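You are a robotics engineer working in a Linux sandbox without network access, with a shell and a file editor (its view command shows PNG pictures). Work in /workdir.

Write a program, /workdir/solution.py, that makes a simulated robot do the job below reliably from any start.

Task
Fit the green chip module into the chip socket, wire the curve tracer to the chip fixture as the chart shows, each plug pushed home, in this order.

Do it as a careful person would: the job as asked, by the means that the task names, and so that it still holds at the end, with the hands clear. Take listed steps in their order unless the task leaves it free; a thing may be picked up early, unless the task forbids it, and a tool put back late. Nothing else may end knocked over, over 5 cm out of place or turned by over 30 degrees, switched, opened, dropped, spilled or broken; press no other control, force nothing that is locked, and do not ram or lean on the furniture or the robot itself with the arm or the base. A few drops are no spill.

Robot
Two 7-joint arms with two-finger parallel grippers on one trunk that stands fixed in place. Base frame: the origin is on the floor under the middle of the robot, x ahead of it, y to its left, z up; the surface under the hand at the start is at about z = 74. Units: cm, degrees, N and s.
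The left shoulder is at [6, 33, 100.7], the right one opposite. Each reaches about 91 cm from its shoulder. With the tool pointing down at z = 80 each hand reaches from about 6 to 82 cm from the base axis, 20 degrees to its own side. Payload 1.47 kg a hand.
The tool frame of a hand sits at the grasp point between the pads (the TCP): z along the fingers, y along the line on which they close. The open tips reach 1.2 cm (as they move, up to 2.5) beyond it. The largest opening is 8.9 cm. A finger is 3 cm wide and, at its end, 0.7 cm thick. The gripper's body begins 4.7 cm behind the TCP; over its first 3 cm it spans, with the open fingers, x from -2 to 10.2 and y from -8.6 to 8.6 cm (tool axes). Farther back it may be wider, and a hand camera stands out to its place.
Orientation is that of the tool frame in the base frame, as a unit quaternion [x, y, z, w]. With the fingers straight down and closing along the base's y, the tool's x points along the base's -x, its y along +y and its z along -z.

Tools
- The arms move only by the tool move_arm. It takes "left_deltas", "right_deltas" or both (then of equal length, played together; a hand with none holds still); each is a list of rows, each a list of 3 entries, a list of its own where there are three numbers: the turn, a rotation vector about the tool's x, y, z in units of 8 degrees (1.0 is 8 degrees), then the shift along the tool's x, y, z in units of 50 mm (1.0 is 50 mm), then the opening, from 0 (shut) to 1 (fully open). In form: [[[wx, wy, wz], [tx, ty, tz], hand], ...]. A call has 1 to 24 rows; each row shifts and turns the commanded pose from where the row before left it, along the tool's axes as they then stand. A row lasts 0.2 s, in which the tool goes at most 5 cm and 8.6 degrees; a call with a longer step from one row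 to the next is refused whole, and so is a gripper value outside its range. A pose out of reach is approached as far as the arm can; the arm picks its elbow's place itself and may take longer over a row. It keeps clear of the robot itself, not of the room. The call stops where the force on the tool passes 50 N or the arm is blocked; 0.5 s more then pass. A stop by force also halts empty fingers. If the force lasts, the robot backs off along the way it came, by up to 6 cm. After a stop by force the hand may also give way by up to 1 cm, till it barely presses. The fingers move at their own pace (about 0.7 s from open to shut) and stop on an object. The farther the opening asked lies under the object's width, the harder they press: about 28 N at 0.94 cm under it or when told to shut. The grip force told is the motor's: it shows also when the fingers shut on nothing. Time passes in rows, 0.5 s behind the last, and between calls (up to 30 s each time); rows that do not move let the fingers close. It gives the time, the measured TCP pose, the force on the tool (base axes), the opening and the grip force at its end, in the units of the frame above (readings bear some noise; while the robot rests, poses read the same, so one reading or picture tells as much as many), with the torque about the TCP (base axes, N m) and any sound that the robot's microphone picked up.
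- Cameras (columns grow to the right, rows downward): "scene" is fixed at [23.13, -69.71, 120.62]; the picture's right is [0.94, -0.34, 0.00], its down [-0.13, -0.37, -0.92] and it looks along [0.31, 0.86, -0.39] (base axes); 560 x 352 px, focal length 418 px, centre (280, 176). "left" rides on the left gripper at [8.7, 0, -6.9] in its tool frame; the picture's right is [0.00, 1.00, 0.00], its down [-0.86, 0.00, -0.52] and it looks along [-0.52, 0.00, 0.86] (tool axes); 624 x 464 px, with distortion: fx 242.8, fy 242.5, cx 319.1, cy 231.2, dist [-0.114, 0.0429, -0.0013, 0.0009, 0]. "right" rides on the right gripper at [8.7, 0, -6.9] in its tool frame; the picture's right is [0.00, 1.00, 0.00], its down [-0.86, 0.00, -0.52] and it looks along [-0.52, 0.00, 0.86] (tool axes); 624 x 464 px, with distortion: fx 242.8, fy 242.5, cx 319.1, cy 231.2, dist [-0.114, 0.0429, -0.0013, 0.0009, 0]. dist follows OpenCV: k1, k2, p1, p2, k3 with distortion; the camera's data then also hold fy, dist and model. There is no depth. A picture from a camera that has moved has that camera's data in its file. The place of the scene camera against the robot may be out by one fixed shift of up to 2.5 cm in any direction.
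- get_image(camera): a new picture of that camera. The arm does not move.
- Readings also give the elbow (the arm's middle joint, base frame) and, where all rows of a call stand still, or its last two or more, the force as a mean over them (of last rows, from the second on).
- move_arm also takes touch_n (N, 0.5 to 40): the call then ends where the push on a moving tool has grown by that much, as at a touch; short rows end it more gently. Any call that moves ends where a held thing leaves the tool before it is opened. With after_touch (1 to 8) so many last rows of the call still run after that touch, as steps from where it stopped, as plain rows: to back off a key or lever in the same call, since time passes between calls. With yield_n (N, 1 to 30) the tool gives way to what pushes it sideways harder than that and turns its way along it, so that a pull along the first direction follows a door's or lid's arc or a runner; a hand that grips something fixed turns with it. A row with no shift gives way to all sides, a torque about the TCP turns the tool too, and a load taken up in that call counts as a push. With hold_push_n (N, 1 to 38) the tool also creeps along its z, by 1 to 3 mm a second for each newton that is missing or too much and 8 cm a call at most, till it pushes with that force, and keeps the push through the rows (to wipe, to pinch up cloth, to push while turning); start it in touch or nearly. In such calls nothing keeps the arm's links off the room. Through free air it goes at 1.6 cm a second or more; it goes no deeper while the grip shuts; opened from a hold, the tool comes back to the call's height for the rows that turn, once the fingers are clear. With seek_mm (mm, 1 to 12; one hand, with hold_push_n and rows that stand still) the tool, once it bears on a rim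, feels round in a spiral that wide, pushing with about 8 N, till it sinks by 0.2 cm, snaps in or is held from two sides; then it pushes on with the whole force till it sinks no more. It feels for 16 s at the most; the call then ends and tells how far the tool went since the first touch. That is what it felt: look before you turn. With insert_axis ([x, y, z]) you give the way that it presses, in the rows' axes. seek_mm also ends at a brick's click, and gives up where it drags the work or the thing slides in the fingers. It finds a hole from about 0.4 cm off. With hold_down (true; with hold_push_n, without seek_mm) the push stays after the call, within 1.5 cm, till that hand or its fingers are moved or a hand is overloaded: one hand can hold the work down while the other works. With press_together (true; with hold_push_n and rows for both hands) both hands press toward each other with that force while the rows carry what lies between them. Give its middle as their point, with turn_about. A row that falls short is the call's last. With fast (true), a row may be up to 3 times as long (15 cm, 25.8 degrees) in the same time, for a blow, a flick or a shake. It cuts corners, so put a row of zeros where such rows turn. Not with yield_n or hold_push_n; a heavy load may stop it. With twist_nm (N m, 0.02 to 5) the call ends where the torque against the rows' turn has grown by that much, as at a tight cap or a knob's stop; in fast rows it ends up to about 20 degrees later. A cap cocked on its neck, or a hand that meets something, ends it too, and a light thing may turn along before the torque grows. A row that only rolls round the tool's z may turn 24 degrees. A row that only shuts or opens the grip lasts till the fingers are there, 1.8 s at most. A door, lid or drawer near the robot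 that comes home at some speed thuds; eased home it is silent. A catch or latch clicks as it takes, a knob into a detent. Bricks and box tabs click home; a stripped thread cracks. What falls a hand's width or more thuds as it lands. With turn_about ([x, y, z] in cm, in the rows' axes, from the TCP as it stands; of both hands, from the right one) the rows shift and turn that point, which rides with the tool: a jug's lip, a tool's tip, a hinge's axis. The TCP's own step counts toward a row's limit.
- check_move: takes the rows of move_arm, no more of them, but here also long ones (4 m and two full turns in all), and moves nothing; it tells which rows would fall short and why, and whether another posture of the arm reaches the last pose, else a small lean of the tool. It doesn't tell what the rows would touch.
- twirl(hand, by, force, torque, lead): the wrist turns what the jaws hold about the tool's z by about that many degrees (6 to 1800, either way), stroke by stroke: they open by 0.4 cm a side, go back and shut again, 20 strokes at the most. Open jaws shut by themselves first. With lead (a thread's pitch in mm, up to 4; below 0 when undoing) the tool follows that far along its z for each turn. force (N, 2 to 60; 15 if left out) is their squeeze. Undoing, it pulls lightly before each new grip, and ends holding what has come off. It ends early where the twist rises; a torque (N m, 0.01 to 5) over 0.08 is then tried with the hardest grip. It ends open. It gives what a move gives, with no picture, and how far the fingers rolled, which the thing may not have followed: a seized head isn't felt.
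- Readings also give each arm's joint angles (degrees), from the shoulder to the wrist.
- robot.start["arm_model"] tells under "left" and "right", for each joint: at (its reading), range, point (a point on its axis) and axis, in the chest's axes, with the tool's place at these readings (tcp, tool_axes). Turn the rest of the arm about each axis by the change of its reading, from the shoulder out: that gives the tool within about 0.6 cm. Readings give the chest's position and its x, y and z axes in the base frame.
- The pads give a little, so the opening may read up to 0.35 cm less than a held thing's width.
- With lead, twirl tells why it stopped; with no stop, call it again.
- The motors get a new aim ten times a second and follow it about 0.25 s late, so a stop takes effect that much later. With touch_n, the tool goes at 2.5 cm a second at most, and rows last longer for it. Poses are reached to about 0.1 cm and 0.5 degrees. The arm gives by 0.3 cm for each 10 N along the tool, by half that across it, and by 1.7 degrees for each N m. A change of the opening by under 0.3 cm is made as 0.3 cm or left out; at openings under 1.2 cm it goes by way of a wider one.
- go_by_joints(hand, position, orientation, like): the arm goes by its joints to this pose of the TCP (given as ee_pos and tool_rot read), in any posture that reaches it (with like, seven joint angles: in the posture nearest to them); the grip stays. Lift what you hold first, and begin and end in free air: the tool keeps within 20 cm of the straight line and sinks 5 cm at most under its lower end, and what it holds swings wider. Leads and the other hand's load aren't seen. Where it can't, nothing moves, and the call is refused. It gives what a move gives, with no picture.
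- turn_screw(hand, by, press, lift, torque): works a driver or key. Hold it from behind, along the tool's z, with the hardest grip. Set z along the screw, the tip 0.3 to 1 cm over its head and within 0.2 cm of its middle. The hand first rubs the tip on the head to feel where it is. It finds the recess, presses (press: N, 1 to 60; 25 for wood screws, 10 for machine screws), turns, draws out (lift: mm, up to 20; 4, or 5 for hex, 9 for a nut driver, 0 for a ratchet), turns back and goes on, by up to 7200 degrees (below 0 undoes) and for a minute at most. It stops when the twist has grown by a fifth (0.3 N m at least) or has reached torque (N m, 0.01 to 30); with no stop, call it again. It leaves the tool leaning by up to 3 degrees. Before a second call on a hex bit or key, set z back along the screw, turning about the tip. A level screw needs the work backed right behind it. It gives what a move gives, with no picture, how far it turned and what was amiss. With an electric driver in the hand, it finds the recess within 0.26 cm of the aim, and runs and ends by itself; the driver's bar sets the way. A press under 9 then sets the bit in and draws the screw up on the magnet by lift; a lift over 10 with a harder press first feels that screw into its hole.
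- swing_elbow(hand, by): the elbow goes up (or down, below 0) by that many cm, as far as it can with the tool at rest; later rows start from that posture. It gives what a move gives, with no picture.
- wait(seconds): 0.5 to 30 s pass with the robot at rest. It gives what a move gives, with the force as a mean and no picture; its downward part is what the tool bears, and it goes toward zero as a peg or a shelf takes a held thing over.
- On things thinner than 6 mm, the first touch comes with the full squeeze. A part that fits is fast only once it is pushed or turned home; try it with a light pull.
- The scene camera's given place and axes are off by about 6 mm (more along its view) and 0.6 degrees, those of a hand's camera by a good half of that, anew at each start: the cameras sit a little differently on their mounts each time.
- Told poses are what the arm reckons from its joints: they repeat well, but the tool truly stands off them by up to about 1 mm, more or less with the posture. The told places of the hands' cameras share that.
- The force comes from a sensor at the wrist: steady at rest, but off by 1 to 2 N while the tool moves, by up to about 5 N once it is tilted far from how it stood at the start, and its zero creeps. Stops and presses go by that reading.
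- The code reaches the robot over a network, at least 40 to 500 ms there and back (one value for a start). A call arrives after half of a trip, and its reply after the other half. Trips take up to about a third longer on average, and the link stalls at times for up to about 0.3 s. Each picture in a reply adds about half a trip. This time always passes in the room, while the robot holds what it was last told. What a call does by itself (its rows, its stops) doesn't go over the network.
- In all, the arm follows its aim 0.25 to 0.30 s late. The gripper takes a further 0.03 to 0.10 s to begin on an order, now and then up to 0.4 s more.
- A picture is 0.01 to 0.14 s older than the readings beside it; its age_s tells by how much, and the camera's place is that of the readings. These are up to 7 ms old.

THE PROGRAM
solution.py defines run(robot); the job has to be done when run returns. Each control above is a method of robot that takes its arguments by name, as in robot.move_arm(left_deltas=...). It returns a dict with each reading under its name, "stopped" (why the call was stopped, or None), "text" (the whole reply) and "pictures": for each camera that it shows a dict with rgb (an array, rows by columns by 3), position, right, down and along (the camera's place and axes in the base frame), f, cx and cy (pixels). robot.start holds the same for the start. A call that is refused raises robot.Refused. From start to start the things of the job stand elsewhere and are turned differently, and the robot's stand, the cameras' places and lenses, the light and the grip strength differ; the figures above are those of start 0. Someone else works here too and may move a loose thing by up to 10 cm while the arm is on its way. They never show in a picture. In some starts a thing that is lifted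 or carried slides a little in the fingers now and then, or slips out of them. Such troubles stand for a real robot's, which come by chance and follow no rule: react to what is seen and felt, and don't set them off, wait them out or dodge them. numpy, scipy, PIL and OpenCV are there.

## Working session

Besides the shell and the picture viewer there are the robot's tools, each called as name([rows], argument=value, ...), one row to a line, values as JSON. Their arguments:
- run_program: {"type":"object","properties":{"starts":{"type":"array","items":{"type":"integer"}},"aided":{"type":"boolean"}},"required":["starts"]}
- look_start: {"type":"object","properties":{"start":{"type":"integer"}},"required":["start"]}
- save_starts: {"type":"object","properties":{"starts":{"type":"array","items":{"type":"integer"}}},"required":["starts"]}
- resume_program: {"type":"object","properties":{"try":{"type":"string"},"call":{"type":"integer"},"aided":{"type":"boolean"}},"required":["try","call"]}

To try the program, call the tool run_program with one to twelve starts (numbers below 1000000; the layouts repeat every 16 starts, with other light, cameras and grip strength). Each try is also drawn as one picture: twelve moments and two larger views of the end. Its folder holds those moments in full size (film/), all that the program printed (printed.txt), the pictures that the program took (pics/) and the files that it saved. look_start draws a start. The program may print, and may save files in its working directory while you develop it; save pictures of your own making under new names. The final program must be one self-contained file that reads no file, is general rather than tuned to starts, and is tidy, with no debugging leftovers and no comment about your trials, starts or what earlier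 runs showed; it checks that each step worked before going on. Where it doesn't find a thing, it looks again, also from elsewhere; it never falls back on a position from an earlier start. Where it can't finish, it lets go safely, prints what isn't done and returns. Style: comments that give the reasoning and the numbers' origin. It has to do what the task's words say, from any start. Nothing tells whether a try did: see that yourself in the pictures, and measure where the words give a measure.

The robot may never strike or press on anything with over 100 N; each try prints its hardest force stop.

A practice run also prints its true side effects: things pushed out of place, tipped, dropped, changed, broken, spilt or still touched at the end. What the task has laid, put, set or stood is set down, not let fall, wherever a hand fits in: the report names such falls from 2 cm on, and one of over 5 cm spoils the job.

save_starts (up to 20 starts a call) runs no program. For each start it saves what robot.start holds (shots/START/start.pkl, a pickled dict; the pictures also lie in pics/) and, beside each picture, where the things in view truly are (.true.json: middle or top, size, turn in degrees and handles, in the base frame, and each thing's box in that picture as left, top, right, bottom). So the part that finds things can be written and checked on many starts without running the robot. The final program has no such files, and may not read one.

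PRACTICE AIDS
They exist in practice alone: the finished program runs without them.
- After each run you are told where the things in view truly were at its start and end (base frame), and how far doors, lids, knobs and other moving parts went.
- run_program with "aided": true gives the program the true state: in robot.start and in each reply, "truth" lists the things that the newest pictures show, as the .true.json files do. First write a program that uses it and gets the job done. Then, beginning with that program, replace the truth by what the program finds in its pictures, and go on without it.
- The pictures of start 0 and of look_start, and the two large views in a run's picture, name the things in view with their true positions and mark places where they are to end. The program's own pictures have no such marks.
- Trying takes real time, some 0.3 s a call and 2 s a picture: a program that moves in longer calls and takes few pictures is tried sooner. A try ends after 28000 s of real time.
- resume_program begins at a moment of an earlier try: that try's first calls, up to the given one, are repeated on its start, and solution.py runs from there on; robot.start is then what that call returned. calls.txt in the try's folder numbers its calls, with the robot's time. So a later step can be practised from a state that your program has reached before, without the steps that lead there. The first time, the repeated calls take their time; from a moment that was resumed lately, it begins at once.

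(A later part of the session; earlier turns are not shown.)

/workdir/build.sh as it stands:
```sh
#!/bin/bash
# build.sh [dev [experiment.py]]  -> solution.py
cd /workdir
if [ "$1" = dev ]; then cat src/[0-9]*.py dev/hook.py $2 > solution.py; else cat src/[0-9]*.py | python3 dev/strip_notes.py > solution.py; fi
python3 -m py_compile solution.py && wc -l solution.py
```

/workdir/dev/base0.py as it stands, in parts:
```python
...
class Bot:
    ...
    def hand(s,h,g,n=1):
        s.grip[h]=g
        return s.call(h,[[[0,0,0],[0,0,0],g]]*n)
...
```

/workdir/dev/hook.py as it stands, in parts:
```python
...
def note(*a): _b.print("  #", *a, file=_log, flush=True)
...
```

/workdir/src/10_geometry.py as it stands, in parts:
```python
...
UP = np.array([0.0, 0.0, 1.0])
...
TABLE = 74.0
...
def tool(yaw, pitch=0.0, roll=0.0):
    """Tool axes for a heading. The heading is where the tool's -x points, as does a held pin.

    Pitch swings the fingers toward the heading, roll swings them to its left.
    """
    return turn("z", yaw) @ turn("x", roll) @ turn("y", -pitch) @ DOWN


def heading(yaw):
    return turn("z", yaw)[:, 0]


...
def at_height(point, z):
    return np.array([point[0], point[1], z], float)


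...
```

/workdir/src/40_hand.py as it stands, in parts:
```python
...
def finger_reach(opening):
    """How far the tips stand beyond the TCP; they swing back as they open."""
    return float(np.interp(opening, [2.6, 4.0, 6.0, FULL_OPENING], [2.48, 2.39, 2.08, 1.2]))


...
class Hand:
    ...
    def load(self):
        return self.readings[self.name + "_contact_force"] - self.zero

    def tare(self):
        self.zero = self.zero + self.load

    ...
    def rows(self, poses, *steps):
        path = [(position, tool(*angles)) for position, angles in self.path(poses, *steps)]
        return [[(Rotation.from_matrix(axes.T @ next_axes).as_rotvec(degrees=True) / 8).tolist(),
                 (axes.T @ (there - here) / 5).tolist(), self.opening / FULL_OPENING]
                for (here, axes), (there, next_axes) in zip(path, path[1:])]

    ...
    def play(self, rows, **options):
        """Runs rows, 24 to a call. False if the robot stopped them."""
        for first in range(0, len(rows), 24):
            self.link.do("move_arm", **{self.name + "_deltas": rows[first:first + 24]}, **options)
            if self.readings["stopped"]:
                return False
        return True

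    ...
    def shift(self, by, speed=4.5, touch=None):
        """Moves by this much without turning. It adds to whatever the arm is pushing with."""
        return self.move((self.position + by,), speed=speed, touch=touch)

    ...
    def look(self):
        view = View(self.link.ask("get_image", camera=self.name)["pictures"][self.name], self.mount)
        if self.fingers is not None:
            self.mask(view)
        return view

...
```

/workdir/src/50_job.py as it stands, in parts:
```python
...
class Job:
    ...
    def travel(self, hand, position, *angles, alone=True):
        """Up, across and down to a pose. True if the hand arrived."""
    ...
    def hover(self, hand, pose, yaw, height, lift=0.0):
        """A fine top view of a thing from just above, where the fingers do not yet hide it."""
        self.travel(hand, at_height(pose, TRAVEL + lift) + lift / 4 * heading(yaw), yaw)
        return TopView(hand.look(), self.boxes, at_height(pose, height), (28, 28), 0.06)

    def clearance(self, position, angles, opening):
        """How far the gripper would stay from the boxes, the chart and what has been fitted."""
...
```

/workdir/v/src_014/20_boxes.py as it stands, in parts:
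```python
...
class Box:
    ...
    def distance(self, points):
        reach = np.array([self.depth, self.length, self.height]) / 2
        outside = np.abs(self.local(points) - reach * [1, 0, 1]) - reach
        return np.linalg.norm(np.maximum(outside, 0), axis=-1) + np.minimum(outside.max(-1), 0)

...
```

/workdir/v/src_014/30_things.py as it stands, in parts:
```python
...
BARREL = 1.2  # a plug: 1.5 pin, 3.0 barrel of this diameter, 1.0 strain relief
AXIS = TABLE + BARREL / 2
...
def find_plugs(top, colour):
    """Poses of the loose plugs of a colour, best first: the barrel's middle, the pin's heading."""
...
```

```bash
cd /workdir; cat src/20_boxes.py src/30_things.py; cat dev/hook.py dev/strip_notes.py
```

```text
# ---------------------------------------------------------------- colours
HUES = {"red": 1.0, "yellow": 48.0, "green": 135.0, "blue": 222.0}  # after white balance
COLOURS = ("red", "yellow", "green", "blue", "black")  # the tracer's jacks, left to right


def colour_maps(image, shade=1.0):
    """For each lead colour a map that runs from 0 (not it) to 1 (fully it).

    The plastics are about 0.6 to 0.8 saturated and black reflects a quarter of what the table
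    does, so 0.5 falls about where a blurred edge truly lies. `shade` is the local white level.
    """
    hue, saturation, value = cv2.split(cv2.cvtColor(np.ascontiguousarray(image, np.float32),
                                                    cv2.COLOR_RGB2HSV))
    level = value / shade
    strength = np.clip((saturation - 0.1) / 0.48, 0, 1) * np.clip((level - 0.12) / 0.14, 0, 1)
    maps = {name: strength * np.clip((30 - np.abs(wrap(hue - centre))) / 12, 0, 1)
            for name, centre in HUES.items()}
    maps["black"] = np.clip((0.78 - level) / 0.5, 0, 1) * np.clip((0.5 - saturation) / 0.2, 0, 1)
    return maps


# ---------------------------------------------------------------- the two boxes
RING = 0.88  # outer radius of the ring round a jack
JACK_HEIGHT = 4.2  # of the holes' axes, above the table


class Box:
    """An instrument with a row of jacks on its front. Its frame starts on the table under the
    middle of that face; x runs into the box, y to the left."""

    def __init__(self, name, jacks, pitch, ring_height, size, ring_colours=None):
        self.name, self.ring_colours = name, ring_colours
        self.offsets = ((jacks - 1) / 2 - np.arange(jacks)) * pitch
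        self.ring_height = ring_height
        self.depth, self.length, self.height = size
        self.pose = None  # x, y, yaw
        self.plugged = {}  # jack index -> colour of the plug in it

    @property
    def yaw(self):
        return self.pose[2]

    def point(self, x, y, z):
        local = np.stack(np.broadcast_arrays(x, y, z), -1).astype(float)
        return local @ turn("z", self.yaw).T + at_height(self.pose, TABLE)

    def local(self, points):
        return (np.asarray(points) - at_height(self.pose, TABLE)) @ turn("z", self.yaw)

    @property
    def free(self):
        return [index for index in range(len(self.offsets)) if index not in self.plugged]

    def ring(self, index):
        return self.point(0.0, self.offsets[index], self.ring_height)

    def jack(self, index):
        return self.point(0.0, self.offsets[index], JACK_HEIGHT)

    def distance(self, points):
        reach = np.array([self.depth, self.length, self.height]) / 2
        outside = np.abs(self.local(points) - reach * [1, 0, 1]) - reach
        return np.linalg.norm(np.maximum(outside, 0), axis=-1) + np.minimum(outside.max(-1), 0)

    def ring_image(self, image):
        """A map in which the rings are bright and the panel round them dark."""
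        if self.ring_colours is None:
            return image.min(-1)
        return -image.min(-1)


def search_box(view, box):
    """The pose of the box's row of free rings in a picture that faces it, or None."""
    grid = level_patch([62.0, 8.0, TABLE + box.ring_height], 60, 110, 0.2)
    circle = [np.array([0, np.cos(a), np.sin(a)]) for a in np.arange(6) * np.pi / 3]
    on = np.array([view.sample(grid.points + 0.6 * c) for c in circle])
    off = np.array([view.sample(grid.points + 1.2 * c) for c in circle])
    seen = view.sees(grid.points)
    if box.ring_colours is None:
        ring = np.sort(on.min(-1), 0)[1] - np.sort(off.min(-1), 0)[-2]
        scores = [np.clip(ring / 0.25, 0, 1) * seen] * len(box.offsets)
    else:
        ring = np.sort(off.min(-1), 0)[1] - np.sort(on.min(-1), 0)[-2]
        tint = colour_maps(on.mean(0), np.maximum(off.mean((0, -1)), 0.2))
        scores = [np.clip(ring / 0.12, 0, 1) * np.clip(2 * tint[c], 0, 1) * seen
                  for c in box.ring_colours]
    scores = [cv2.GaussianBlur(cv2.dilate(s.astype(np.float32), disc(3)), (0, 0), 0.8)
              for s in scores]
    best = (0.0, None)
    for yaw in np.arange(-25, 25.1, 1.0):
        total = 0
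        for index in box.free:
            shift = heading(yaw + 90)[:2] * box.offsets[index] / grid.step
            total = total + cv2.warpAffine(scores[index], np.c_[np.eye(2), -shift], seen.shape[::-1])
        col, row, value = peak(total / len(box.free))
        if value > best[0]:
            best = (value, np.array([*grid.point(col, row)[:2], yaw]))
    return best[1] if best[0] > 0.45 else None


def find_rings(view, box, reach=0.7):
    """[(jack index, pixel)] of the free rings seen within `reach` of where they are expected."""
    step = 0.04
    across = heading(box.yaw + 90)
    template = Patch([0, 0, 0], across, UP, 2.5, 2.5, step)
    radius = np.hypot(template.u, template.v)
    inner, outer = (radius > 0.42) & (radius < RING), (radius >= RING) & (radius < 1.25)
    kernel = (inner / inner.sum() - outer / outer.sum()).astype(np.float32)
    found = []
    for index in box.free:
        patch = Patch(box.ring(index), across, UP, 2.5 + 2 * reach, 2.5 + 2 * reach, step)
        image = box.ring_image(view.sample(patch.points))
        response = cv2.matchTemplate(image, kernel, cv2.TM_CCORR)
        col, row, contrast = peak(response)
        if not (0.5 < col < response.shape[1] - 1.5 and 0.5 < row < response.shape[0] - 1.5):
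            continue
        window = np.s_[round(row):round(row) + len(kernel), round(col):round(col) + len(kernel)]
        used = inner | outer
        likeness = np.corrcoef(image[window][used], inner[used])[0, 1] if contrast > 0.05 else 0
        if likeness > 0.7 and view.sees(patch.points)[window][radius < 1.1].all():
            centre = patch.point(col + template.half[0], row + template.half[1])
            found.append((index, view.project(centre)))
    return found


def ring_errors(view, box, rings):
    """How far the rings lie from where the box's pose puts them, in units of 0.3 pixels."""
    indices, pixels = zip(*rings)
    return (view.project(box.ring(list(indices))) - pixels).ravel() / 0.3


def relocate_box(view, box):
    """Brings the box's pose up to date from a picture. True if the rings in it agreed."""
    before = box.pose.copy()
    for reach in (0.6, 1.5):
        rings = find_rings(view, box, reach)
        if not rings:
            continue

        def errors(pose):
            box.pose = pose
            # The old pose only steadies what few rings leave open, the yaw above all.
            return np.r_[ring_errors(view, box, rings), (pose - before) / [1.0, 1.0, 0.7]]

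        fit = least_squares(errors, before, loss="soft_l1", f_scale=2.0)
        box.pose = fit.x
        if np.percentile(np.abs(fit.fun[:-3]), 75) < 6:
            return True
        box.pose = before
    return False


# ---------------------------------------------------------------- camera calibration
FINGERTIP = np.array([1.5, 0.0, 2.22])  # the shut fingers' edge nearest the camera, tool frame


def finger_outline(views):
    """Mask and tip pixel of the shut fingers: what stays black while the background changes."""
    light = np.max([v.image.mean(-1) for v in views], 0)
    _, labels = cv2.connectedComponents((light < 0.42).astype(np.uint8), connectivity=4)
    mask = labels == labels[330, round(views[0].centre[0])]
    mask = cv2.morphologyEx(mask.astype(np.uint8), cv2.MORPH_OPEN, np.ones((9, 15), np.uint8))
    top = np.flatnonzero(mask.any(1))[0]
    middle = round(np.flatnonzero(mask[top + 8]).mean())

    def edge(profile):
        """Where a profile that starts on the finger has risen half way to the background."""
        half = (profile[:3].mean() + np.median(profile[-5:])) / 2
        i = np.argmax(profile > half)
        return i - (profile[i] - half) / (profile[i] - profile[i - 1])

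    across = light[top + 4:top + 14].mean(0)
    beside = np.r_[middle - 9:middle - 4, middle + 5:middle + 10]  # the pads leave a notch between
    column = middle + (edge(across[middle:middle + 22]) - edge(across[middle:middle - 22:-1])) / 2
    row = top + 8 - edge(light[top + 8:top - 10:-1][:, beside].mean(1))
    return mask, np.array([column, row])


def calibrate(views, box, tip_point, tip_pixel):
    """Fits the camera's mount and the box's pose to the rings in several pictures.

    The rings from different places fix how the camera is turned; the fingertip (`tip_point`, as
    it stood in the first picture) and the rings' height fix where it sits. The priors are the
    stated spread of the mounts, 0.35 cm and 0.35 degrees. Returns the median miss in pixels.
    """
    mount = views[0].mount
    for reach in (1.0, 0.5):
        seen = [(v, find_rings(v, box, reach)) for v in views]
        seen = [(v, rings) for v, rings in seen if len(rings) >= 2]
        if len(seen) < 2:
            return np.inf

        def errors(x):
            mount[:], box.pose = x[:6], x[6:9]
            parts = []
            for (view, rings), slack in zip(seen, x[9:].reshape(-1, 3)):
                # The arm truly stands up to 0.1 cm off its reading, differently in each pose.
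                view.mount = mount + np.r_[slack, 0, 0, 0]
                parts.append(ring_errors(view, box, rings))
                view.mount = mount
            return np.concatenate(parts + [(views[0].project(tip_point) - tip_pixel) / 0.5,
                                           x[:3] / 0.35, x[3:6] / np.radians(0.35), x[9:] / 0.03])

        fit = least_squares(errors, np.r_[mount, box.pose, np.zeros(3 * len(seen))],
                            loss="soft_l1", f_scale=2.0, x_scale="jac")
        errors(fit.x)
    return 0.3 * np.median(np.abs(fit.fun[:2 * sum(len(rings) for _, rings in seen)]))


def make_boxes():
    """Measured on the equipment: jack count, pitch, rings' height; depth, length and height."""
    return (Box("curve tracer", 5, 4.2, 4.13, (10.3, 23.8, 7.8), COLOURS),
            Box("chip fixture", 8, 3.3, 4.29, (10.2, 27.5, 8.2)))


# ---------------------------------------------------------------- things on the table
BARREL = 1.2  # a plug: 1.5 pin, 3.0 barrel of this diameter, 1.0 strain relief
AXIS = TABLE + BARREL / 2
CHIP = np.array([3.4, 2.6, 1.6])  # the module's green body
SOCKET = np.array([4.25, 3.45, 0.6])  # the socket's rim, outside
SOCKET_BACK = 3.8  # its middle, behind the fixture's face


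def local_white(image, step, size):
    """The white level round each cell, with everything narrower than `size` closed over."""
    level = cv2.GaussianBlur(image.max(-1), (0, 0), 0.1 / step)
    cells = round(size / step) | 1
    return np.maximum(cv2.morphologyEx(level, cv2.MORPH_CLOSE, np.ones((cells, cells))), 0.3)


def block(x0, x1, y0, y1, step=0.1):
    x, y = np.meshgrid(np.linspace(x0, x1, max(2, round((x1 - x0) / step) + 1)),
                       np.linspace(y0, y1, max(2, round((y1 - y0) / step) + 1)))
    return np.c_[x.ravel(), y.ravel()]


def both_sides(x0, x1, y0, y1):
    return np.r_[block(x0, x1, y0, y1), block(x0, x1, -y1, -y0)]


def border(half, near, far):
    """Points in a band from `near` to `far` outside a rectangle (negative: inside)."""
    (a, b), keep = half, 0.3
    return np.r_[both_sides(keep - a, a - keep, b + near, b + far),
                 both_sides(keep - b, b - keep, a + near, a + far)[:, ::-1]]


def spread(pose, shifts, turns):
    """Poses (x, y, yaw) on a grid round one."""
    return np.stack(np.meshgrid(shifts, shifts, turns), -1).reshape(-1, 3) + pose


class TopView:
    """A picture laid flat on a level plane, sorted into colours, with hidden parts left out."""

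    def __init__(self, view, boxes, middle, size, step=0.1):
        self.view, self.patch = view, level_patch(middle, *size, step)
        self.image = view.sample(self.patch.points)
        self.seen = view.sees(self.patch.points)
        for box in boxes:
            x, y, z = np.meshgrid([-0.2, box.depth + 30], np.array([-1, 1]) * (box.length / 2 + 0.2),
                                  [0, box.height + 0.1])
            self.hide(box.point(x, y, z).reshape(-1, 3))
            for index in box.plugged:
                x, y, z = np.meshgrid([0, -4.2], box.offsets[index] + np.array([-0.9, 0.9]),
                                      JACK_HEIGHT + np.array([-0.8, 0.8]))
                self.hide(box.point(x, y, z).reshape(-1, 3))
        shade = local_white(self.image, step, 2.6)
        self.maps = {name: m * self.seen for name, m in colour_maps(self.image, shade).items()}
        busy = np.max(list(self.maps.values()), 0)
        self.bare = (self.seen & (busy < 0.45) & (self.image.min(-1) > 0.3)).astype(np.float32)

    def hide(self, corners):
        eye = self.view.origin
        scale = (eye[2] - self.patch.middle[2]) / np.maximum(eye[2] - corners[:, 2], 0.5)
        cells = self.patch.cell(eye + (corners - eye) * scale[:, None])
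        covered = np.zeros(self.seen.shape, np.uint8)
        cv2.fillConvexPoly(covered, cv2.convexHull(np.round(cells).astype(np.int32)), 1)
        self.seen &= covered == 0

    def means(self, values, points, poses):
        """For each pose (x, y, yaw), the mean of a map over points given in that pose's frame."""
        poses = np.atleast_2d(poses)
        spin = np.exp(1j * np.radians(poses[:, 2:]))
        spots = (points @ [1, 1j]) * spin + (poses[:, :2] - self.patch.middle[:2]) @ [[1], [1j]]
        cells = np.stack([spots.real, spots.imag], -1) / self.patch.step + self.patch.half
        return cv2.remap(values, cells.astype(np.float32), None, cv2.INTER_LINEAR).mean(1)

    def fit(self, terms, poses):
        """The pose near the given ones where a shape, [(map, points, weight)], fits best."""
        for shift, angle in ((0.12, 4.0), (0.05, 1.5), (0.02, 0.5), (0, 0)):
            scores = sum(w * self.means(values, points, poses) for values, points, w in terms)
            best = poses[np.argmax(scores)]
            poses = spread(best, np.arange(-2, 3) * shift, np.arange(-2, 3) * angle)
        return best, scores.max()

    def blobs(self, values, diameter, level):
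        """Middles of the places where a disc of this diameter is filled to this level."""
        kernel = disc(diameter / self.patch.step).astype(np.float32)
        filled = cv2.filter2D(values, -1, kernel / kernel.sum())
        inside = (filled > level).astype(np.uint8)
        _, _, stats, middles = cv2.connectedComponentsWithStats(inside)
        return [self.patch.point(*middle) for stat, middle in zip(stats[1:], middles[1:])
                if stat[cv2.CC_STAT_AREA] * self.patch.step ** 2 < 14]

    def slant(self, pose):
        """How far an upright centimetre is spread along and across a thing at this pose."""
        sight = (at_height(pose, self.patch.middle[2]) - self.view.origin) @ turn("z", pose[2])
        return np.abs(sight[:2] / sight[2])


def find_plugs(top, colour):
    """Poses of the loose plugs of a colour, best first: the barrel's middle, the pin's heading."""
    own, found = top.maps[colour], []
    for middle in top.blobs(own, 0.9, 0.72):
        poses = spread([*middle[:2], 0], [-0.8, -0.4, 0, 0.4, 0.8], np.arange(0, 360, 12))
        half = np.array([1.5, 0.6])
        for _ in range(2):
            a, b = half
            pose, score = top.fit([(own, block(0.1 - a, a - 0.1, 0.05 - b, b - 0.05, 0.15), 1.0),
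                                   (own, both_sides(-1.3, 1.3, b + 0.05, b + 0.45), -0.7),
                                   (own, block(a + 0.1, a + 0.9, -0.5, 0.5), -0.5),  # the bare pin
                                   (own, both_sides(-a - 0.9, -a - 0.1, 0.45, 0.7), -0.3),
                                   (own, block(-a - 1.5, -a - 0.2, -0.1, 0.1), 0.4)], poses)
            along, across = top.slant(pose)
            half, poses = np.array([1.5 + 0.45 * along, 0.6 * np.hypot(1, across)]), pose[None]
        on_table = top.means(top.bare, border(half, 0.5, 2.0), pose)[0] > 0.3
        if score > 0.8 and on_table and all(np.hypot(*(pose - p)[:2]) > 1 for _, p in found):
            found.append((score, pose))
    return [pose for _, pose in sorted(found, key=lambda item: -item[0])]


def stand_out(view, box, index, colour):
    """How far the barrel of the plug in a jack stands out from the panel; None without a plug."""
    patch = level_patch(box.jack(index) - 3 * heading(box.yaw), 7, 3, 0.05, box.yaw)
    own = colour_maps(view.sample(patch.points), 0.8)[colour]
    x, y = patch.u[0] - 3, np.abs(patch.v[:, 0])
    if own[y < 0.3][:, (x > -2.6) & (x < -1.4)].mean() < 0.6:
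        return None
    # The barrel ends where the colour no longer reaches the sides of the strain relief.
    flanks = own[(y > 0.35) & (y < 0.6)].mean(0)
    step = np.convolve(flanks, np.repeat([1, -1], 14), "same")
    return -x[np.argmax(step * (x > -5.2) * (x < -2.2))]


def follow_cord(top, colour, plug):
    """Poses a centimetre apart along the cord behind a plug, each heading back toward it."""
    pose = np.r_[plug[:2] - 2.0 * heading(plug[2])[:2], plug[2]]
    line, path = block(-2.2, -0.3, -0.1, 0.1), []
    for _ in range(50):
        poses = spread(pose, [0], np.arange(-50, 51, 5))
        # Looking 2 cm ahead, and a liking for straight on, carry the search across other cords.
        cover = top.means(top.maps[colour], line, poses)
        best = np.argmax(cover - np.abs(poses[:, 2] - pose[2]) / 500)
        if cover[best] < 0.25:
            break
        pose = poses[best] - np.r_[heading(poses[best, 2])[:2], 0]
        path.append(pose)
    return path


def find_chip(top):
    """The module's pose (yaw along its long side) in a top view at half its height, or None."""
    maps = colour_maps(top.image, local_white(top.image, top.patch.step, 6.0))
    green, black = np.clip(1.6 * maps["green"], 0, 1) * top.seen, maps["black"] * top.seen
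    body = cv2.morphologyEx(np.clip(green + black, 0, 1), cv2.MORPH_CLOSE, disc(0.6 / top.patch.step))
    best = (1.1, None)
    for middle in top.blobs(body, 2.2, 0.8):
        # Its upper face appears displaced away from the camera: a black chip between green ends.
        sight = middle - top.view.origin
        lid = np.r_[sight[:2] * 0.6 * CHIP[2] / -sight[2], 0]
        for yaw in range(0, 180, 30):
            pose, shifts = np.array([*middle[:2], yaw]), np.arange(-2, 3) * 0.3
            for _ in range(2):
                half = (CHIP[:2] + CHIP[2] * top.slant(pose)) / 2
                inside, outside = border(half, -0.3, 0), border(half, 0, 0.3)
                pose, fit = top.fit([(body, inside, 0.6), (green, inside, 0.4), (green, outside, -0.7),
                                     (body, outside, -0.3)], spread(pose, shifts, [-10, 0, 10]))
                shifts = [0]
            ends = min(top.means(green, block(1.2 * end, 1.5 * end, -0.9, 0.9), pose + lid)[0] for end in (-1, 1))
            chip = top.means(black, block(-0.8, 0.8, -0.6, 0.6), pose + lid)[0]
            score = fit + min(ends, 0.4) + min(chip, 0.4)
            if score > best[0]:
                best = (score, pose)
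    return best[1]


def chip_in_socket(view, fixture):
    """Whether the module's green upper face lies squarely over the socket, at the seated height."""
    middle = fixture.point(SOCKET_BACK, 0, fixture.height + CHIP[2])
    top = TopView(view, [], middle, (12, 12), 0.05)
    green, start = top.maps["green"], [*middle[:2], fixture.yaw]
    pose, score = top.fit([(green, border(CHIP[:2] / 2, -0.3, 0), 1.0),
                           (green, border(CHIP[:2] / 2, 0.3, 0.6), -1.0)],
                          spread(start, np.arange(-3, 4) * 0.2, [0]))
    note("chip seated?", score, pose - start)
    return score > 0.5 and np.hypot(*(pose - start)[:2]) < 0.6


def chip_on_fixture(view, fixture):
    """A top view of the fixture and the pose of the module if it lies there, else None."""
    top = TopView(view, [], fixture.point(fixture.depth / 2, 0, fixture.height + CHIP[2] / 2), (16, 34), 0.08)
    top.seen &= fixture.distance(top.patch.points) < 1.6
    return top, find_chip(top)


def find_socket(view, fixture):
    """The socket's pose from above: a rectangle in the navy top that has no blue in it."""
    middle = fixture.point(SOCKET_BACK, 0, fixture.height + SOCKET[2] / 2)
    top = TopView(view, [], middle, (12, 12), 0.04)
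    tint = (top.image[..., 2] - top.image[..., 0]) / (top.image[..., 2] + 0.05)
    plain = np.clip((0.42 - tint) / 0.3, 0, 1) * np.clip((0.6 - top.image[..., 2]) / 0.2, 0, 1)
    start = np.array([*middle[:2], fixture.yaw])
    half = (SOCKET[:2] + SOCKET[2] * top.slant(start)) / 2
    pose, score = top.fit([(plain, border(half, -0.3, 0), 1.0), (plain, border(half, 0, 0.3), -1.0)],
                          spread(start, np.arange(-4, 5) * 0.2, [0]))
    return pose if score > 0.35 else None


# ---------------------------------------------------------------- the chart
def chart_row(values, patch):
    """The two dots (cells) of the chart's line in one colour, or None."""
    small, large = (np.hypot(*np.mgrid[-14:15, -14:15]) * patch.step < r for r in (0.7, 1.6))
    halo = large & (np.hypot(*np.mgrid[-14:15, -14:15]) * patch.step > 1.2)
    roundness = cv2.filter2D(values, -1, (small / small.sum() - halo / halo.sum()).astype(np.float32))
    dots = np.argwhere((roundness > 0.45) & (roundness == cv2.dilate(roundness, disc(11))))[:, ::-1]
    thick, best = cv2.dilate(values, disc(5)), (0.75, None)
    for left in dots:
        for right in dots:
            run, rise = (right - left) * patch.step
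            if 14 < run < 27 and abs(rise) < 0.25 * run:
                cols, rows = np.round(np.linspace(left, right, 40)).astype(int).T
                beside = values[np.clip(rows + [[-7], [7]], 0, len(values) - 1), cols]
                score = (np.percentile(thick[rows, cols], 15) - beside.mean(1).max()
                         + min(roundness[left[1], left[0]], roundness[right[1], right[0]]))
                if score > best[0]:
                    best = (score, np.array([left, right], float))
    return best[1]


def read_chart(view, face_view, fixture):
    """[(colour, fixture jack index)] in the chart's order from the top, or None.

    Each row is a line in the lead's colour, from the tracer's jack of that colour to a digit.
    The fixture's jacks are numbered in the same type, so its face supplies the samples.
    """
    # The chart leans back by some 35 degrees, about 23 cm behind the fixture's face.
    patch = Patch(fixture.point(23, -5, 12), heading(-90), turn("y", 35) @ -UP, 80, 44, 0.12)
    image = view.sample(patch.points)
    shade = local_white(image, patch.step, 3.2)
    rows = {name: chart_row(values * view.sees(patch.points), patch)
            for name, values in colour_maps(image, shade).items()}
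    if any(row is None for row in rows.values()):
        return None
    order = sorted(rows, key=lambda name: rows[name][1, 1])
    down = (rows[order[-1]][1] - rows[order[0]][1]) / (len(order) - 1)
    ink, likeness = 1 - image.mean(-1) / shade, []
    for name in order:
        left, right = rows[name]
        # On the sheet a digit is 0.245 of the line's length past its end and rows are 0.172 of
        # it apart. Cut out at this scale, it is as large as those on the fixture at 0.05 cm.
        axes = np.c_[(right - left) / 240, down / 0.172 / 240]
        corner = right + 0.245 * (right - left) - axes @ [28, 28]
        digit = cv2.warpAffine(ink, np.c_[axes, corner], (57, 57),
                               flags=cv2.INTER_CUBIC | cv2.WARP_INVERSE_MAP)
        likeness.append([])
        for offset in fixture.offsets:
            sample = Patch(fixture.point(0, offset, fixture.ring_height + 2.1),
                           heading(fixture.yaw - 90), -UP, 1.7, 2.0, 0.05)
            sample = cv2.GaussianBlur(face_view.sample(sample.points).min(-1), (0, 0), 1.0)
            likeness[-1].append(cv2.matchTemplate(digit, sample, cv2.TM_CCOEFF_NORMED).max())
    likeness = np.array(likeness)
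    _, jacks = linear_sum_assignment(-likeness)
    if (jacks != likeness.argmax(1)).any() or likeness.max(1).min() < 0.75:
        return None
    return list(zip(order, jacks.tolist()))




# ======================================================================== DEV ONLY
import builtins as _b, pickle as _pk, time as _tm, traceback as _tb, inspect as _ins
_log = open("log.txt", "w")
np.set_printoptions(precision=2, suppress=True, linewidth=200)
def note(*a): _b.print("  #", *a, file=_log, flush=True)
def print(*a): _b.print("PRINT", *a, file=_log, flush=True); _b.print(*a)
class _Proxy:
    def __init__(s, r): s._r = r; s.start = r.start; s.Refused = r.Refused; s.n = 0; s.k = 0; s.truth = r.start.get("truth"); s.t0 = _tm.time()
    def _who(s):
        return "/".join(f.function for f in _ins.stack(0)[2:9] if f.function not in ("play", "move", "call", "run", "_real_run", "<module>", "_run_code", "_run_module_as_main", "wire", "wire_box", "hold", "shift", "look", "ask", "do", "__enter__", "__exit__"))[:46]
    def __getattr__(s, name):
        def call(**kw):
            s.k += 1
            try: r = getattr(s._r, name)(**kw)
            except s.Refused as e:
                note("REFUSED", name, e); raise
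            if name == "get_image":
                s.n += 1; s.truth = r.get("truth"); cam = kw["camera"]; p = dict(r["pictures"][cam])
                p["png"] = cv2.imencode(".png", p.pop("rgb")[..., ::-1])[1]
                job = globals().get("_job")
                st = None if job is None else dict(boxes=[(b.pose, dict(b.plugged)) for b in job.boxes], hands={h.name: (h.mount.copy(), h.width, h.position, h.axes, None if h.fingers is None else np.packbits(h.fingers)) for h in job.hands})
                _pk.dump(dict(pic=p, cam=cam, truth=s.truth, state=st), open(f"p{s.n:03d}.pkl", "wb"))
                _b.print(f"{s.k} PIC {s.n} {cam} {s._who()}", file=_log, flush=True)
            elif name == "check_move":
                _b.print(s.k, "check", r["text"][:160].replace("\n", " "), file=_log, flush=True)
            else:
                h = kw.get("hand") or ("left" if "left_deltas" in kw else "right")
                o = {k: v for k, v in kw.items() if k not in ("left_deltas", "right_deltas", "hand", "like", "position", "orientation")}
                ex = [l for l in r["text"].split("\n") if l and not l.startswith(("left_", "right_", "chest", "time_s"))]
                ex = " | ".join(l[:150] for l in ex if "as much as was asked" not in l and "joints allow a turn" not in l)
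                _b.print(s.k, f"[{r['time_s']:.0f}/{_tm.time()-s.t0:.0f}]", h[0].upper(), s._who(), len(kw.get(h + "_deltas", [])), o or "", r[h + "_ee_pos"], "F", r[h + "_contact_force"], "w", r[h + "_gripper_width"], "j", [round(r[h + "_joint angles"][i]) for i in (0, 1, 2, 6)], "STOP" if r["stopped"] else "", ex, file=_log, flush=True)
            return r
        return call
_init = Job.__init__
def _init2(self, robot):
    global _job
    _init(self, robot); _job = self
Job.__init__ = _init2
_real_run = run
def run(robot):
    try: (globals().get("experiment") or _real_run)(_Proxy(robot))
    except Exception:
        _tb.print_exc(file=_log); _log.flush(); raise
import sys,re
sys.stdout.write(''.join(l for l in sys.stdin if not re.match(r'\s*note\(',l)))
```

```bash
cd /workdir; W=900 ./sm 022 65
```

```text
== 65
PRINT Chart: red to jack 2, yellow to jack 3, green to jack 8, blue to jack 6, black to jack 5;chip pressed 1.76 [-1.8 -0.3 22.4]
next black
   carried True [0.1 -0.1 0.2] 1.22;sighted True [55.36 18.46 0.1];touch at 0.15;seek to 0.73 [-0. 0. 0.05];home True depth 1.22 [-11. -0.9 0.1]
next green
   carried True [0. -0.3 -0.1] 1.22;sighted True [55.41 18.46 0.02];touch at 0.14;home True depth 1.20 [-6.3 0.6 -0.9]
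next blue
   carried True [0. 0.2 0.4] 1.22;sighted True [55.38 18.48 0.1];touch at 0.16;seek to 0.77 [0. -0.02 0.01];home True depth 1.21 [-11.6 0.3 0.5]
next yellow
   carried True [0.3 0. 0.1] 1.22;sighted True [55.39 18.48 0.09];touch at 0.26;home True depth 1.25 [-9.4 1.1 0.1]
next red
   carried True [0. 0.1 0.1] 1.22;sighted True [55.37 18.45 0.09];touch at 0.13;seek to 0.65 [0. -0.03 0.02];home True depth 1.19 [-10.2 -0.3 -0.6]
next red
   carried True [0. -0.6 0.1] 1.22;sighted True [53.53 -9.77 -1.82];touch at 0.22;home True depth 1.55 [-8.6 3.1 -2.4]
next yellow;rake [51.98 -15.29 74.6] gap 1.41 0.6 (268.11, 0, 35);rake [51.97 -15.3 74.6] gap 1.42 0.6 (268.11, 0, 35);rake [51.98 -15.33 74.6] gap 1.40 0.6 (268.11, 0, 35);rake [52.01 -15.37 74.6] gap 1.38 0.6 (268.11, 0, 35);rake [52.05 -15.5 74.6] gap 1.33 0.6 (268.11, 0, 35);rake [52.07 -15.51 74.6] gap 1.31 0.6 (268.11, 0, 35);rake [52.07 -15.49 74.6] gap 1.32 0.6 (268.11, 0, 35);rake [52.08 -15.52 74.6] gap 1.31 0.6 (268.11, 0, 35);rake [52.07 -15.53 74.6] gap 1.31 0.6 (268.11, 0, 35);rake [52.13 -15.59 74.6] gap 1.24 0.6 (268.11, 0, 35);rake [52.13 -15.59 74.6] gap 1.25 0.6 (268.11, 0, 35);rake [52.13 -15.6 74.6] gap 1.25 0.6 (268.11, 0, 35)
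PRINT Trouble: the yellow plug would not go into the chip fixture
next green;rake [52.16 -15.61 74.6] gap 1.22 0.6 (268.11, 0, 35)
next green;rake [52.16 -15.6 74.6] gap 1.22 0.6 (268.11, 0, 35)
next green;rake [52.17 -15.65 74.6] gap 1.21 0.6 (268.11, 0, 35)
next green;rake [52.19 -15.64 74.6] gap 1.19 0.6 (268.11, 0, 35)
next green
   carried True [-0.7 0. -0.5] 1.19;sighted True [53.56 -9.79 -1.83];touch at 0.46;home True depth 1.47 [-8.3 -0.1 3.]
next blue;rake [52.25 -15.7 74.6] gap 1.15 0.6 (268.26, 0, 35)
next blue;rake [52.26 -15.82 74.6] gap 1.13 0.6 (268.26, 0, 35)
next blue;rake [52.28 -15.81 74.6] gap 1.11 0.6 (268.26, 0, 35)
next blue;rake [52.33 -15.78 74.6] gap 1.06 0.6 (268.26, 0, 35)
next blue;lay blue [-18.24 -6.21 0.]
   carried True [0.3 -0.3 -0.1] 1.22;sighted True [53.56 -9.79 -1.83];touch at 0.42;home True depth 1.62 [-7. 0.3 -0.2]
next black;lay black [-5.52 -21.3 0.]
   carried True [0.3 -0.9 -0.1] 1.19;sighted True [53.57 -9.77 -1.85];touch at 0.40;home True depth 1.43 [-9.7 -0.7 2.4]
next yellow
PRINT Trouble: no loose yellow plug was found
next yellow
PRINT Trouble: no loose yellow plug was found
PRINT Not done: the yellow lead into the chip fixture;
```

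```bash
cd /workdir; grep -n "next yellow" runs/022_start65/log.txt; n=$(grep -n "next yellow" runs/022_start65/log.txt | sed -n 2p | cut -d: -f1); W=210 ./lg 022 65 $n $((n+42))
```

```text
221:  # next yellow {'yellow': [], 'red': []}
382:  # next yellow {'yellow': [], 'green': ['yellow'], 'blue': [], 'black': ['yellow', 'green']}
844:  # next yellow {'yellow': []}
920:  # next yellow {'yellow': []}
  # next yellow {'yellow': [], 'green': ['yellow'], 'blue': [], 'black': ['yellow', 'green']}
304 PIC 46 right lookout/search/seek_plug/connect
305 check every row is in reach
306 [565/1387] R travel/hover/pick_plug 15  [52.08, -15.04, 86.96] F [-0.2, -1.1, 0.0] w 2.2 j [33, 12, -12, -62]  
307 PIC 47 right hover/pick_plug/connect
  # yellow wide [ 52.05 -15.1  260.5 ] near [([ 51.98, -15.29, 259.  ])]
  # grasp None
  # rake [ 51.98 -15.29  74.6 ] gap 1.4182970112252828 0.6 (268.11763546056534, 0, 35)
308 [568/1391] R travel/rake/pick_plug 8  [51.0, -15.28, 78.49] F [-1.5, -1.7, 0.7] w 0.0 j [40, 17, -21, 42]  
309 [570/1395] R rake/pick_plug 5 {'touch_n': 3} [51.05, -15.18, 77.49] F [-1.2, -1.2, 1.4] w 0.0 j [39, 19, -20, 46] STOP 
310 [571/1398] R rake/pick_plug 1  [51.08, -15.24, 77.6] F [-1.3, -1.3, 0.6] w 0.0 j [39, 19, -20, 46]  
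311 [574/1401] R rake/pick_plug 10 {'touch_n': 12} [46.14, -15.06, 77.57] F [-1.1, -1.6, 0.5] w 0.0 j [40, 12, -18, 50]  
312 [575/1402] R rake/pick_plug 1  [46.66, -15.12, 79.13] F [-1.4, -1.5, 0.7] w 0.0 j [41, 10, -19, 43]  
313 [580/1406] R travel/lookout/search 17  [42.28, -17.33, 99.46] F [0.1, -0.8, -0.1] w 0.0 j [86, -29, -54, -136]  
314 PIC 48 right lookout/search/seek_plug/connect
315 check every row is in reach
316 [584/1411] R travel/hover/pick_plug 15  [52.03, -15.21, 86.91] F [0.1, -1.0, 0.2] w 2.2 j [78, 23, -61, -77]  
317 PIC 49 right hover/pick_plug/connect
  # yellow wide [ 52.05 -15.13 261.  ] near [([ 51.97, -15.3 , 259.  ])]
  # grasp None
  # rake [ 51.97 -15.3   74.6 ] gap 1.4279669404281234 0.6 (268.1176354605658, 0, 35)
318 [588/1414] R travel/rake/pick_plug 8  [51.03, -15.21, 78.59] F [-1.4, -1.1, 0.5] w 0.0 j [77, 27, -47, -58]  
319 [590/1417] R rake/pick_plug 6 {'touch_n': 3} [51.11, -15.3, 77.47] F [-0.9, -1.6, 1.3] w 0.0 j [74, 29, -44, -56] STOP 
320 [591/1420] R rake/pick_plug 1  [51.07, -15.29, 77.59] F [-0.9, -1.7, 0.4] w 0.0 j [74, 29, -45, -56]  
321 [594/1423] R rake/pick_plug 10 {'touch_n': 12} [46.2, -15.13, 77.56] F [-1.1, -1.5, 0.8] w 0.0 j [87, 27, -50, -57]  
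322 [595/1424] R rake/pick_plug 1  [46.65, -15.11, 79.06] F [-0.8, -1.5, 0.6] w 0.0 j [92, 24, -55, -60]  
323 [599/1428] R travel/lookout/search 17  [42.38, -17.34, 99.55] F [0.2, -0.7, -0.4] w 0.0 j [154, 22, -137, -170]  
324 PIC 50 right lookout/search/seek_plug/connect
325 check every row is in reach
326 [604/1432] R travel/hover/pick_plug 15  [51.97, -15.17, 86.83] F [-0.1, -0.5, -0.3] w 2.2 j [152, -18, -129, -46]  
327 PIC 51 right hover/pick_plug/connect
  # yellow wide [ 52.05 -15.16 260.5 ] near [([ 51.98, -15.33, 259.  ])]
  # grasp None
  # rake [ 51.98 -15.33  74.6 ] gap 1.4089893585669993 0.6 (268.1176354605658, 0, 35)
328 [607/1436] R travel/rake/pick_plug 8  [51.08, -15.28, 78.52] F [-1.4, -1.5, 0.8] w 0.0 j [153, -22, -132, 28]  
329 [609/1440] R rake/pick_plug 6 {'touch_n': 3} [51.13, -15.32, 77.49] F [-1.0, -1.5, 0.3] w 0.0 j [153, -25, -132, 29] STOP 
330 [610/1443] R rake/pick_plug 1  [51.09, -15.3, 77.57] F [-1.2, -1.7, 0.4] w 0.0 j [153, -25, -132, 29]  
331 [613/1446] R rake/pick_plug 10 {'touch_n': 12} [46.2, -15.14, 77.6] F [-0.7, -1.5, 0.2] w 0.0 j [152, -18, -128, 37]  
332 [614/1447] R rake/pick_plug 1  [46.66, -15.19, 79.05] F [-1.1, -1.5, 0.6] w 0.0 j [150, -14, -127, 33]  
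333 [618/1451] R travel/lookout/search 17  [42.4, -17.48, 99.51] F [0.7, -0.7, -0.4] w 0.0 j [155, 21, -138, -170]  
334 PIC 52 right lookout/search/seek_plug/connect
335 check every row is in reach
336 [623/1456] R travel/hover/pick_plug 15  [52.09, -15.16, 87.03] F [0.3, -0.9, 0.0] w 2.2 j [153, -17, -130, -47]  
```

```bash
cd /workdir; ./pv 22 65 46 47
```

```text
(no output)
```

View /workdir/v/p.png

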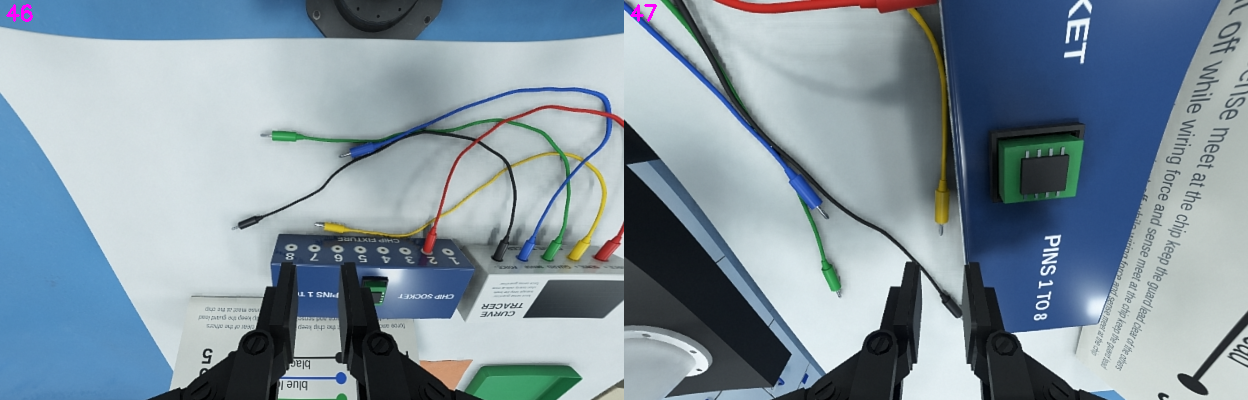

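```bash
cd /workdir; ls dev; cat dev/x_tip.py; cat dev/x_jam.py | head -40; W=200 ./lg 022 65 372 383
```

```text
base0.py
data.py
e_trap.py
geo.py
hook.py
kin.py
kin_test.py
m1.py
m2.py
prof.py
strip_notes.py
t_box.py
t_chip.py
t_chip3.py
t_col.py
t_dbg.py
t_end.py
t_glob.py
t_grasp.py
t_insp.py
t_layout.py
t_meas.py
t_near.py
t_prof.py
t_push.py
t_things.py
x_jam.py
x_tip.py

def experiment(robot):
    job = Job(robot); job.get_bearings()
    box, R, L = job.fixture, job.right, job.left
    def watch(tag):
        v = R.look()
        rings = find_rings(v, box, 1.5)
        out = []
        for i, px in rings:
            patch = Patch(box.ring(i), heading(box.yaw + 90), UP, 5, 5, 0.02)
            d = np.linalg.norm(v.project(patch.points) - px, axis=-1); r, c = np.unravel_index(d.argmin(), d.shape)
            out.append((i, round(patch.u[r, c], 2), round(patch.v[r, c], 2)))
        note("WATCH", tag, out, L.load)
    job.travel(R, box.point(-9, -21, 11), 35, 45)
    watch("before")
    box_pose = box.pose.copy()
    with job.held_down(box, [(box.depth - 1, 11)], 25) as h:
        for k in range(4):
            h.shift(0.6 * heading(box.yaw), speed=0.25)
            note("drag", box.local(h.position + h.axes @ [-1.5, 0, 2.48]), h.load)
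            watch("drag %d" % k)
        h.shift(-2.4 * heading(box.yaw), speed=0.2)
    watch("after")
    relocate_box(R.look(), box); note("moved", box.pose - box_pose)
    # lift by the socket
    socket = box.point(SOCKET_BACK, 0, box.height)
    lookout = job.lookout_place(L)
    L.unwind(lookout, 0, like=ELBOW_FORWARD)
    L.opening = 5.0
    for lean in (0, 5, 10, 15, 20, 25):
        angles = (box.yaw, lean, 0)
        place = socket + (0.1 + 1.5 * np.sin(np.radians(lean))) * UP - tool(*angles) @ [0, 0, finger_reach(3.45)]
        if L.reaches((lookout, *angles), (place + 6 * UP,), (place,)):
            break
    note("lean", lean)
    L.move((lookout, *angles), (place + 6 * UP,), (place + 1.5 * UP,))
    L.tare()
    L.shift(place - L.position, speed=0.3, touch=4)
    L.grip(0)
    note("gripped", L.width, L.load)
    for k in range(5):
        L.shift(0.3 * UP + 0.35 * heading(box.yaw), speed=0.2)
        note("lift", L.position - place, L.load, L.width)
        watch("lift %d" % k)
    L.shift(-1.5 * UP - 1.75 * heading(box.yaw), speed=0.2)
    note("down", L.position - place, L.load)
    L.grip(5.0); L.shift(5 * UP)
    watch("end")

def experiment(robot):
    link = Link(robot)
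    hand = min((Hand(link, n) for n in ("left", "right")), key=lambda h: h.position[2])
    hand.opening = 0
    hand.tare()
    a0 = hand.angles
    ahead = heading(a0[0]); side = heading(a0[0] + 90)
    pin = np.array([-3.0, 0, 2.05])
    p0 = hand.position + hand.axes @ pin
    out = []
    for k in range(26):
        if link.snaps or (hand.position + hand.axes @ pin - p0) @ ahead > 1.5: break
        a = a0 + [0, 0.5, 10 * (-1) ** k * (k > 1)]
        here = hand.position + hand.axes @ pin
        goal = here + np.clip((hand.load + min(8 + 0.5 * k, 16) * ahead) / 25, -0.3, 0.3)
        hand.move(*[(p - tool(*b) @ pin, *b) for p, b in zip(np.linspace(here, goal, 5)[1:], np.linspace(hand.angles, a, 5)[1:])])
        out.append("%.2f:%.0f(%.0f,%.0f)%s" % ((hand.position + hand.axes @ pin - p0) @ ahead, -hand.load @ ahead, hand.load @ side, hand.load[2], "!" * link.snaps))
    print(" ".join(out))
296 [550/1366] R twist/work_in/push_home 4  [51.66, -1.14, 80.15] F [-15.7, -2.7, 2.9] w 1.22 j [52, 34, -16, -141]  
297 [552/1372] R twist/work_in/push_home 4  [51.73, -1.88, 80.16] F [-8.3, 2.1, -2.4] w 1.22 j [39, 26, -7, -161]  heard: snap
  # home True depth 1.55 [-8.6  3.1 -2.4] [0.   0.05 0.  ]
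298 [553/1374] R ease/push_home 1  [51.72, -1.87, 80.14] F [-5.5, 0.7, -2.4] w 1.22 j [39, 25, -7, -161]  
299 [555/1377] R grip/let_go/insert 1  [51.73, -1.87, 80.14] F [-0.1, -0.7, -0.5] w 2.2 j [39, 25, -7, -161]  
300 [557/1378] R travel/inspect/insert 4  [49.79, -6.47, 89.25] F [-0.3, -1.1, -0.1] w 2.2 j [41, 12, -11, -149]  
301 PIC 44 right inspect/insert/connect
  # inspect chip fixture 1 red 3.45 [53.58 -9.78 -1.88]
302 [559/1381] R travel/lookout/survey 4  [42.39, -17.42, 99.56] F [-0.4, -0.8, -0.1] w 2.2 j [38, -15, -13, -154]  
303 PIC 45 right lookout/survey
  # next yellow {'yellow': [], 'green': ['yellow'], 'blue': [], 'black': ['yellow', 'green']}
304 PIC 46 right lookout/search/seek_plug/connect
```

```bash
cd /workdir; cat > mkres <<'EOF'
#!/usr/bin/env python3
# mkres run start pic experiment.py -> builds dev solution with restore(job)
import sys,pickle,base64,zlib,subprocess
run,s,n=map(int,sys.argv[1:4])
st=pickle.load(open(f'/workdir/runs/{run:03d}_start{s}/p{n:03d}.pkl','rb'))['state']
st=dict(boxes=[(list(map(float,p)),d) for p,d in st['boxes']],hands={k:(list(map(float,v[0])),bytes(v[4])) for k,v in st['hands'].items()})
blob=base64.b64encode(zlib.compress(pickle.dumps(st))).decode()
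open('/workdir/v/x.py','w').write(f'''
def restore(robot, chip=True):
    import base64, zlib
    job = Job(robot)
    st = _pk.loads(zlib.decompress(base64.b64decode("{blob}")))
    for b, (pose, plugged) in zip(job.boxes, st["boxes"]): b.pose, b.plugged = np.array(pose), plugged
    for h in job.hands:
        m, f = st["hands"][h.name]; h.mount[:] = m; h.fingers = np.unpackbits(np.frombuffer(f, np.uint8))[:464 * 624].reshape(464, 624)
    job.wiring = [("red", 1), ("yellow", 2), ("green", 7), ("blue", 5), ("black", 4)]; job.chip_fitted = chip
    return job
'''+open(sys.argv[4]).read())
subprocess.run(['./build.sh','dev','v/x.py'])
EOF
chmod +x mkres
cat > dev/x_drag.py <<'EOF'

def experiment(robot):
    job = restore(robot); hand, box = job.right, job.fixture
    pose = np.array([52.0, -15.3, 259])
    for k in range(4):
        top = job.hover(hand, pose, 259, AXIS)
        pose = find_plugs(top, "yellow")[0]
        point = at_height(pose, AXIS); gap = box.distance(point)
        note("PLUG", pose, gap)
        if gap > 4 or k == 3: break
        out = -heading(box.yaw)
        for pitch in range(0, 30, 2):
            angles = (box.yaw, pitch, 0)
            corner = at_height(point - out * min(gap - 0.35, 2.4), TABLE + BARREL)
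            position = corner - tool(*angles) @ [-1.5, 0, finger_reach(0)]
            if job.clearance(position, angles, 0) > 0.2: break
        note("pitch", pitch)
        hand.opening = 0
        job.travel(hand, position + 2 * UP, *angles)
        hand.shift(-1.0 * UP); hand.tare()
        hand.shift(-1.5 * UP, speed=0.4, touch=3)
        hand.look()
        hand.play(hand.rows([(hand.position + out * min(2 * (gap - 0.5), 3.5),)], 0.3), hold_push_n=5)
        hand.look()
        hand.shift(1.5 * UP)
EOF
./mkres 22 65 45 dev/x_drag.py
```

```text
1749 solution.py
```

resume_program(try="022_start65", call=303)

```text
start 65: the program ran to its end; ended at 615 s after 29 calls; force stops 0; side effects: none; picture: runs/023_start65/film.png
truly, at the start (base frame, cm): green chip module middle [45.3, -36.5, 74.9], turned 54.0 degrees; chip socket top [57.3, -10.0, 82.2], turned -92.0 degrees; blue test lead middle [37.7, 13.0, 74.3]; blue test plug middle [35.1, 39.8, 74.6], turned 11.0 degrees; blue test plug middle [39.9, -14.0, 74.6], turned -165.0 degrees; red test lead middle [33.0, 4.5, 74.2]; red test plug middle [34.8, 31.5, 74.6], turned 179.0 degrees; red test plug middle [30.7, -22.4, 74.6], turned -4.0 degrees; green test lead middle [40.0, -2.7, 74.2]; green test plug middle [41.8, 24.3, 74.6], turned 175.0 degrees; green test plug middle [38.3, -29.7, 74.6], turned -2.0 degrees; black test lead middle [48.9, -8.1, 74.2]; black test plug middle [45.7, 18.8, 74.6], turned 165.0 degrees; black test plug middle [52.4, -34.9, 74.6], turned 147.0 degrees; yellow test lead middle [49.1, 12.9, 74.2]; yellow test plug middle [47.7, 39.9, 74.6], turned 5.0 degrees
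truly, at the end (base frame, cm): green chip module middle [57.2, -10.0, 83.1], turned 88.0 degrees; chip socket top [57.3, -10.0, 82.2], turned -92.0 degrees; blue test lead middle [37.9, 9.1, 75.0]; blue test plug middle [53.9, 14.3, 78.2], turned 89.0 degrees; blue test plug middle [40.4, -12.3, 74.7], turned 9.0 degrees; red test lead middle [40.6, 13.0, 75.9]; red test plug middle [53.9, 26.9, 78.2], turned -88.0 degrees; red test plug middle [52.5, -1.6, 78.2], turned -93.0 degrees; green test lead middle [39.9, 3.2, 74.9]; green test plug middle [54.0, 18.5, 78.2], turned -88.0 degrees; green test plug middle [38.6, -22.3, 74.6], turned 176.0 degrees; black test lead middle [43.2, -5.3, 75.1]; black test plug middle [53.9, 10.1, 78.2], turned -88.0 degrees; black test plug middle [51.3, -28.5, 74.6], turned -157.0 degrees; yellow test lead middle [45.7, 7.8, 75.0]; yellow test plug middle [53.9, 22.7, 78.2], turned -89.0 degrees
```

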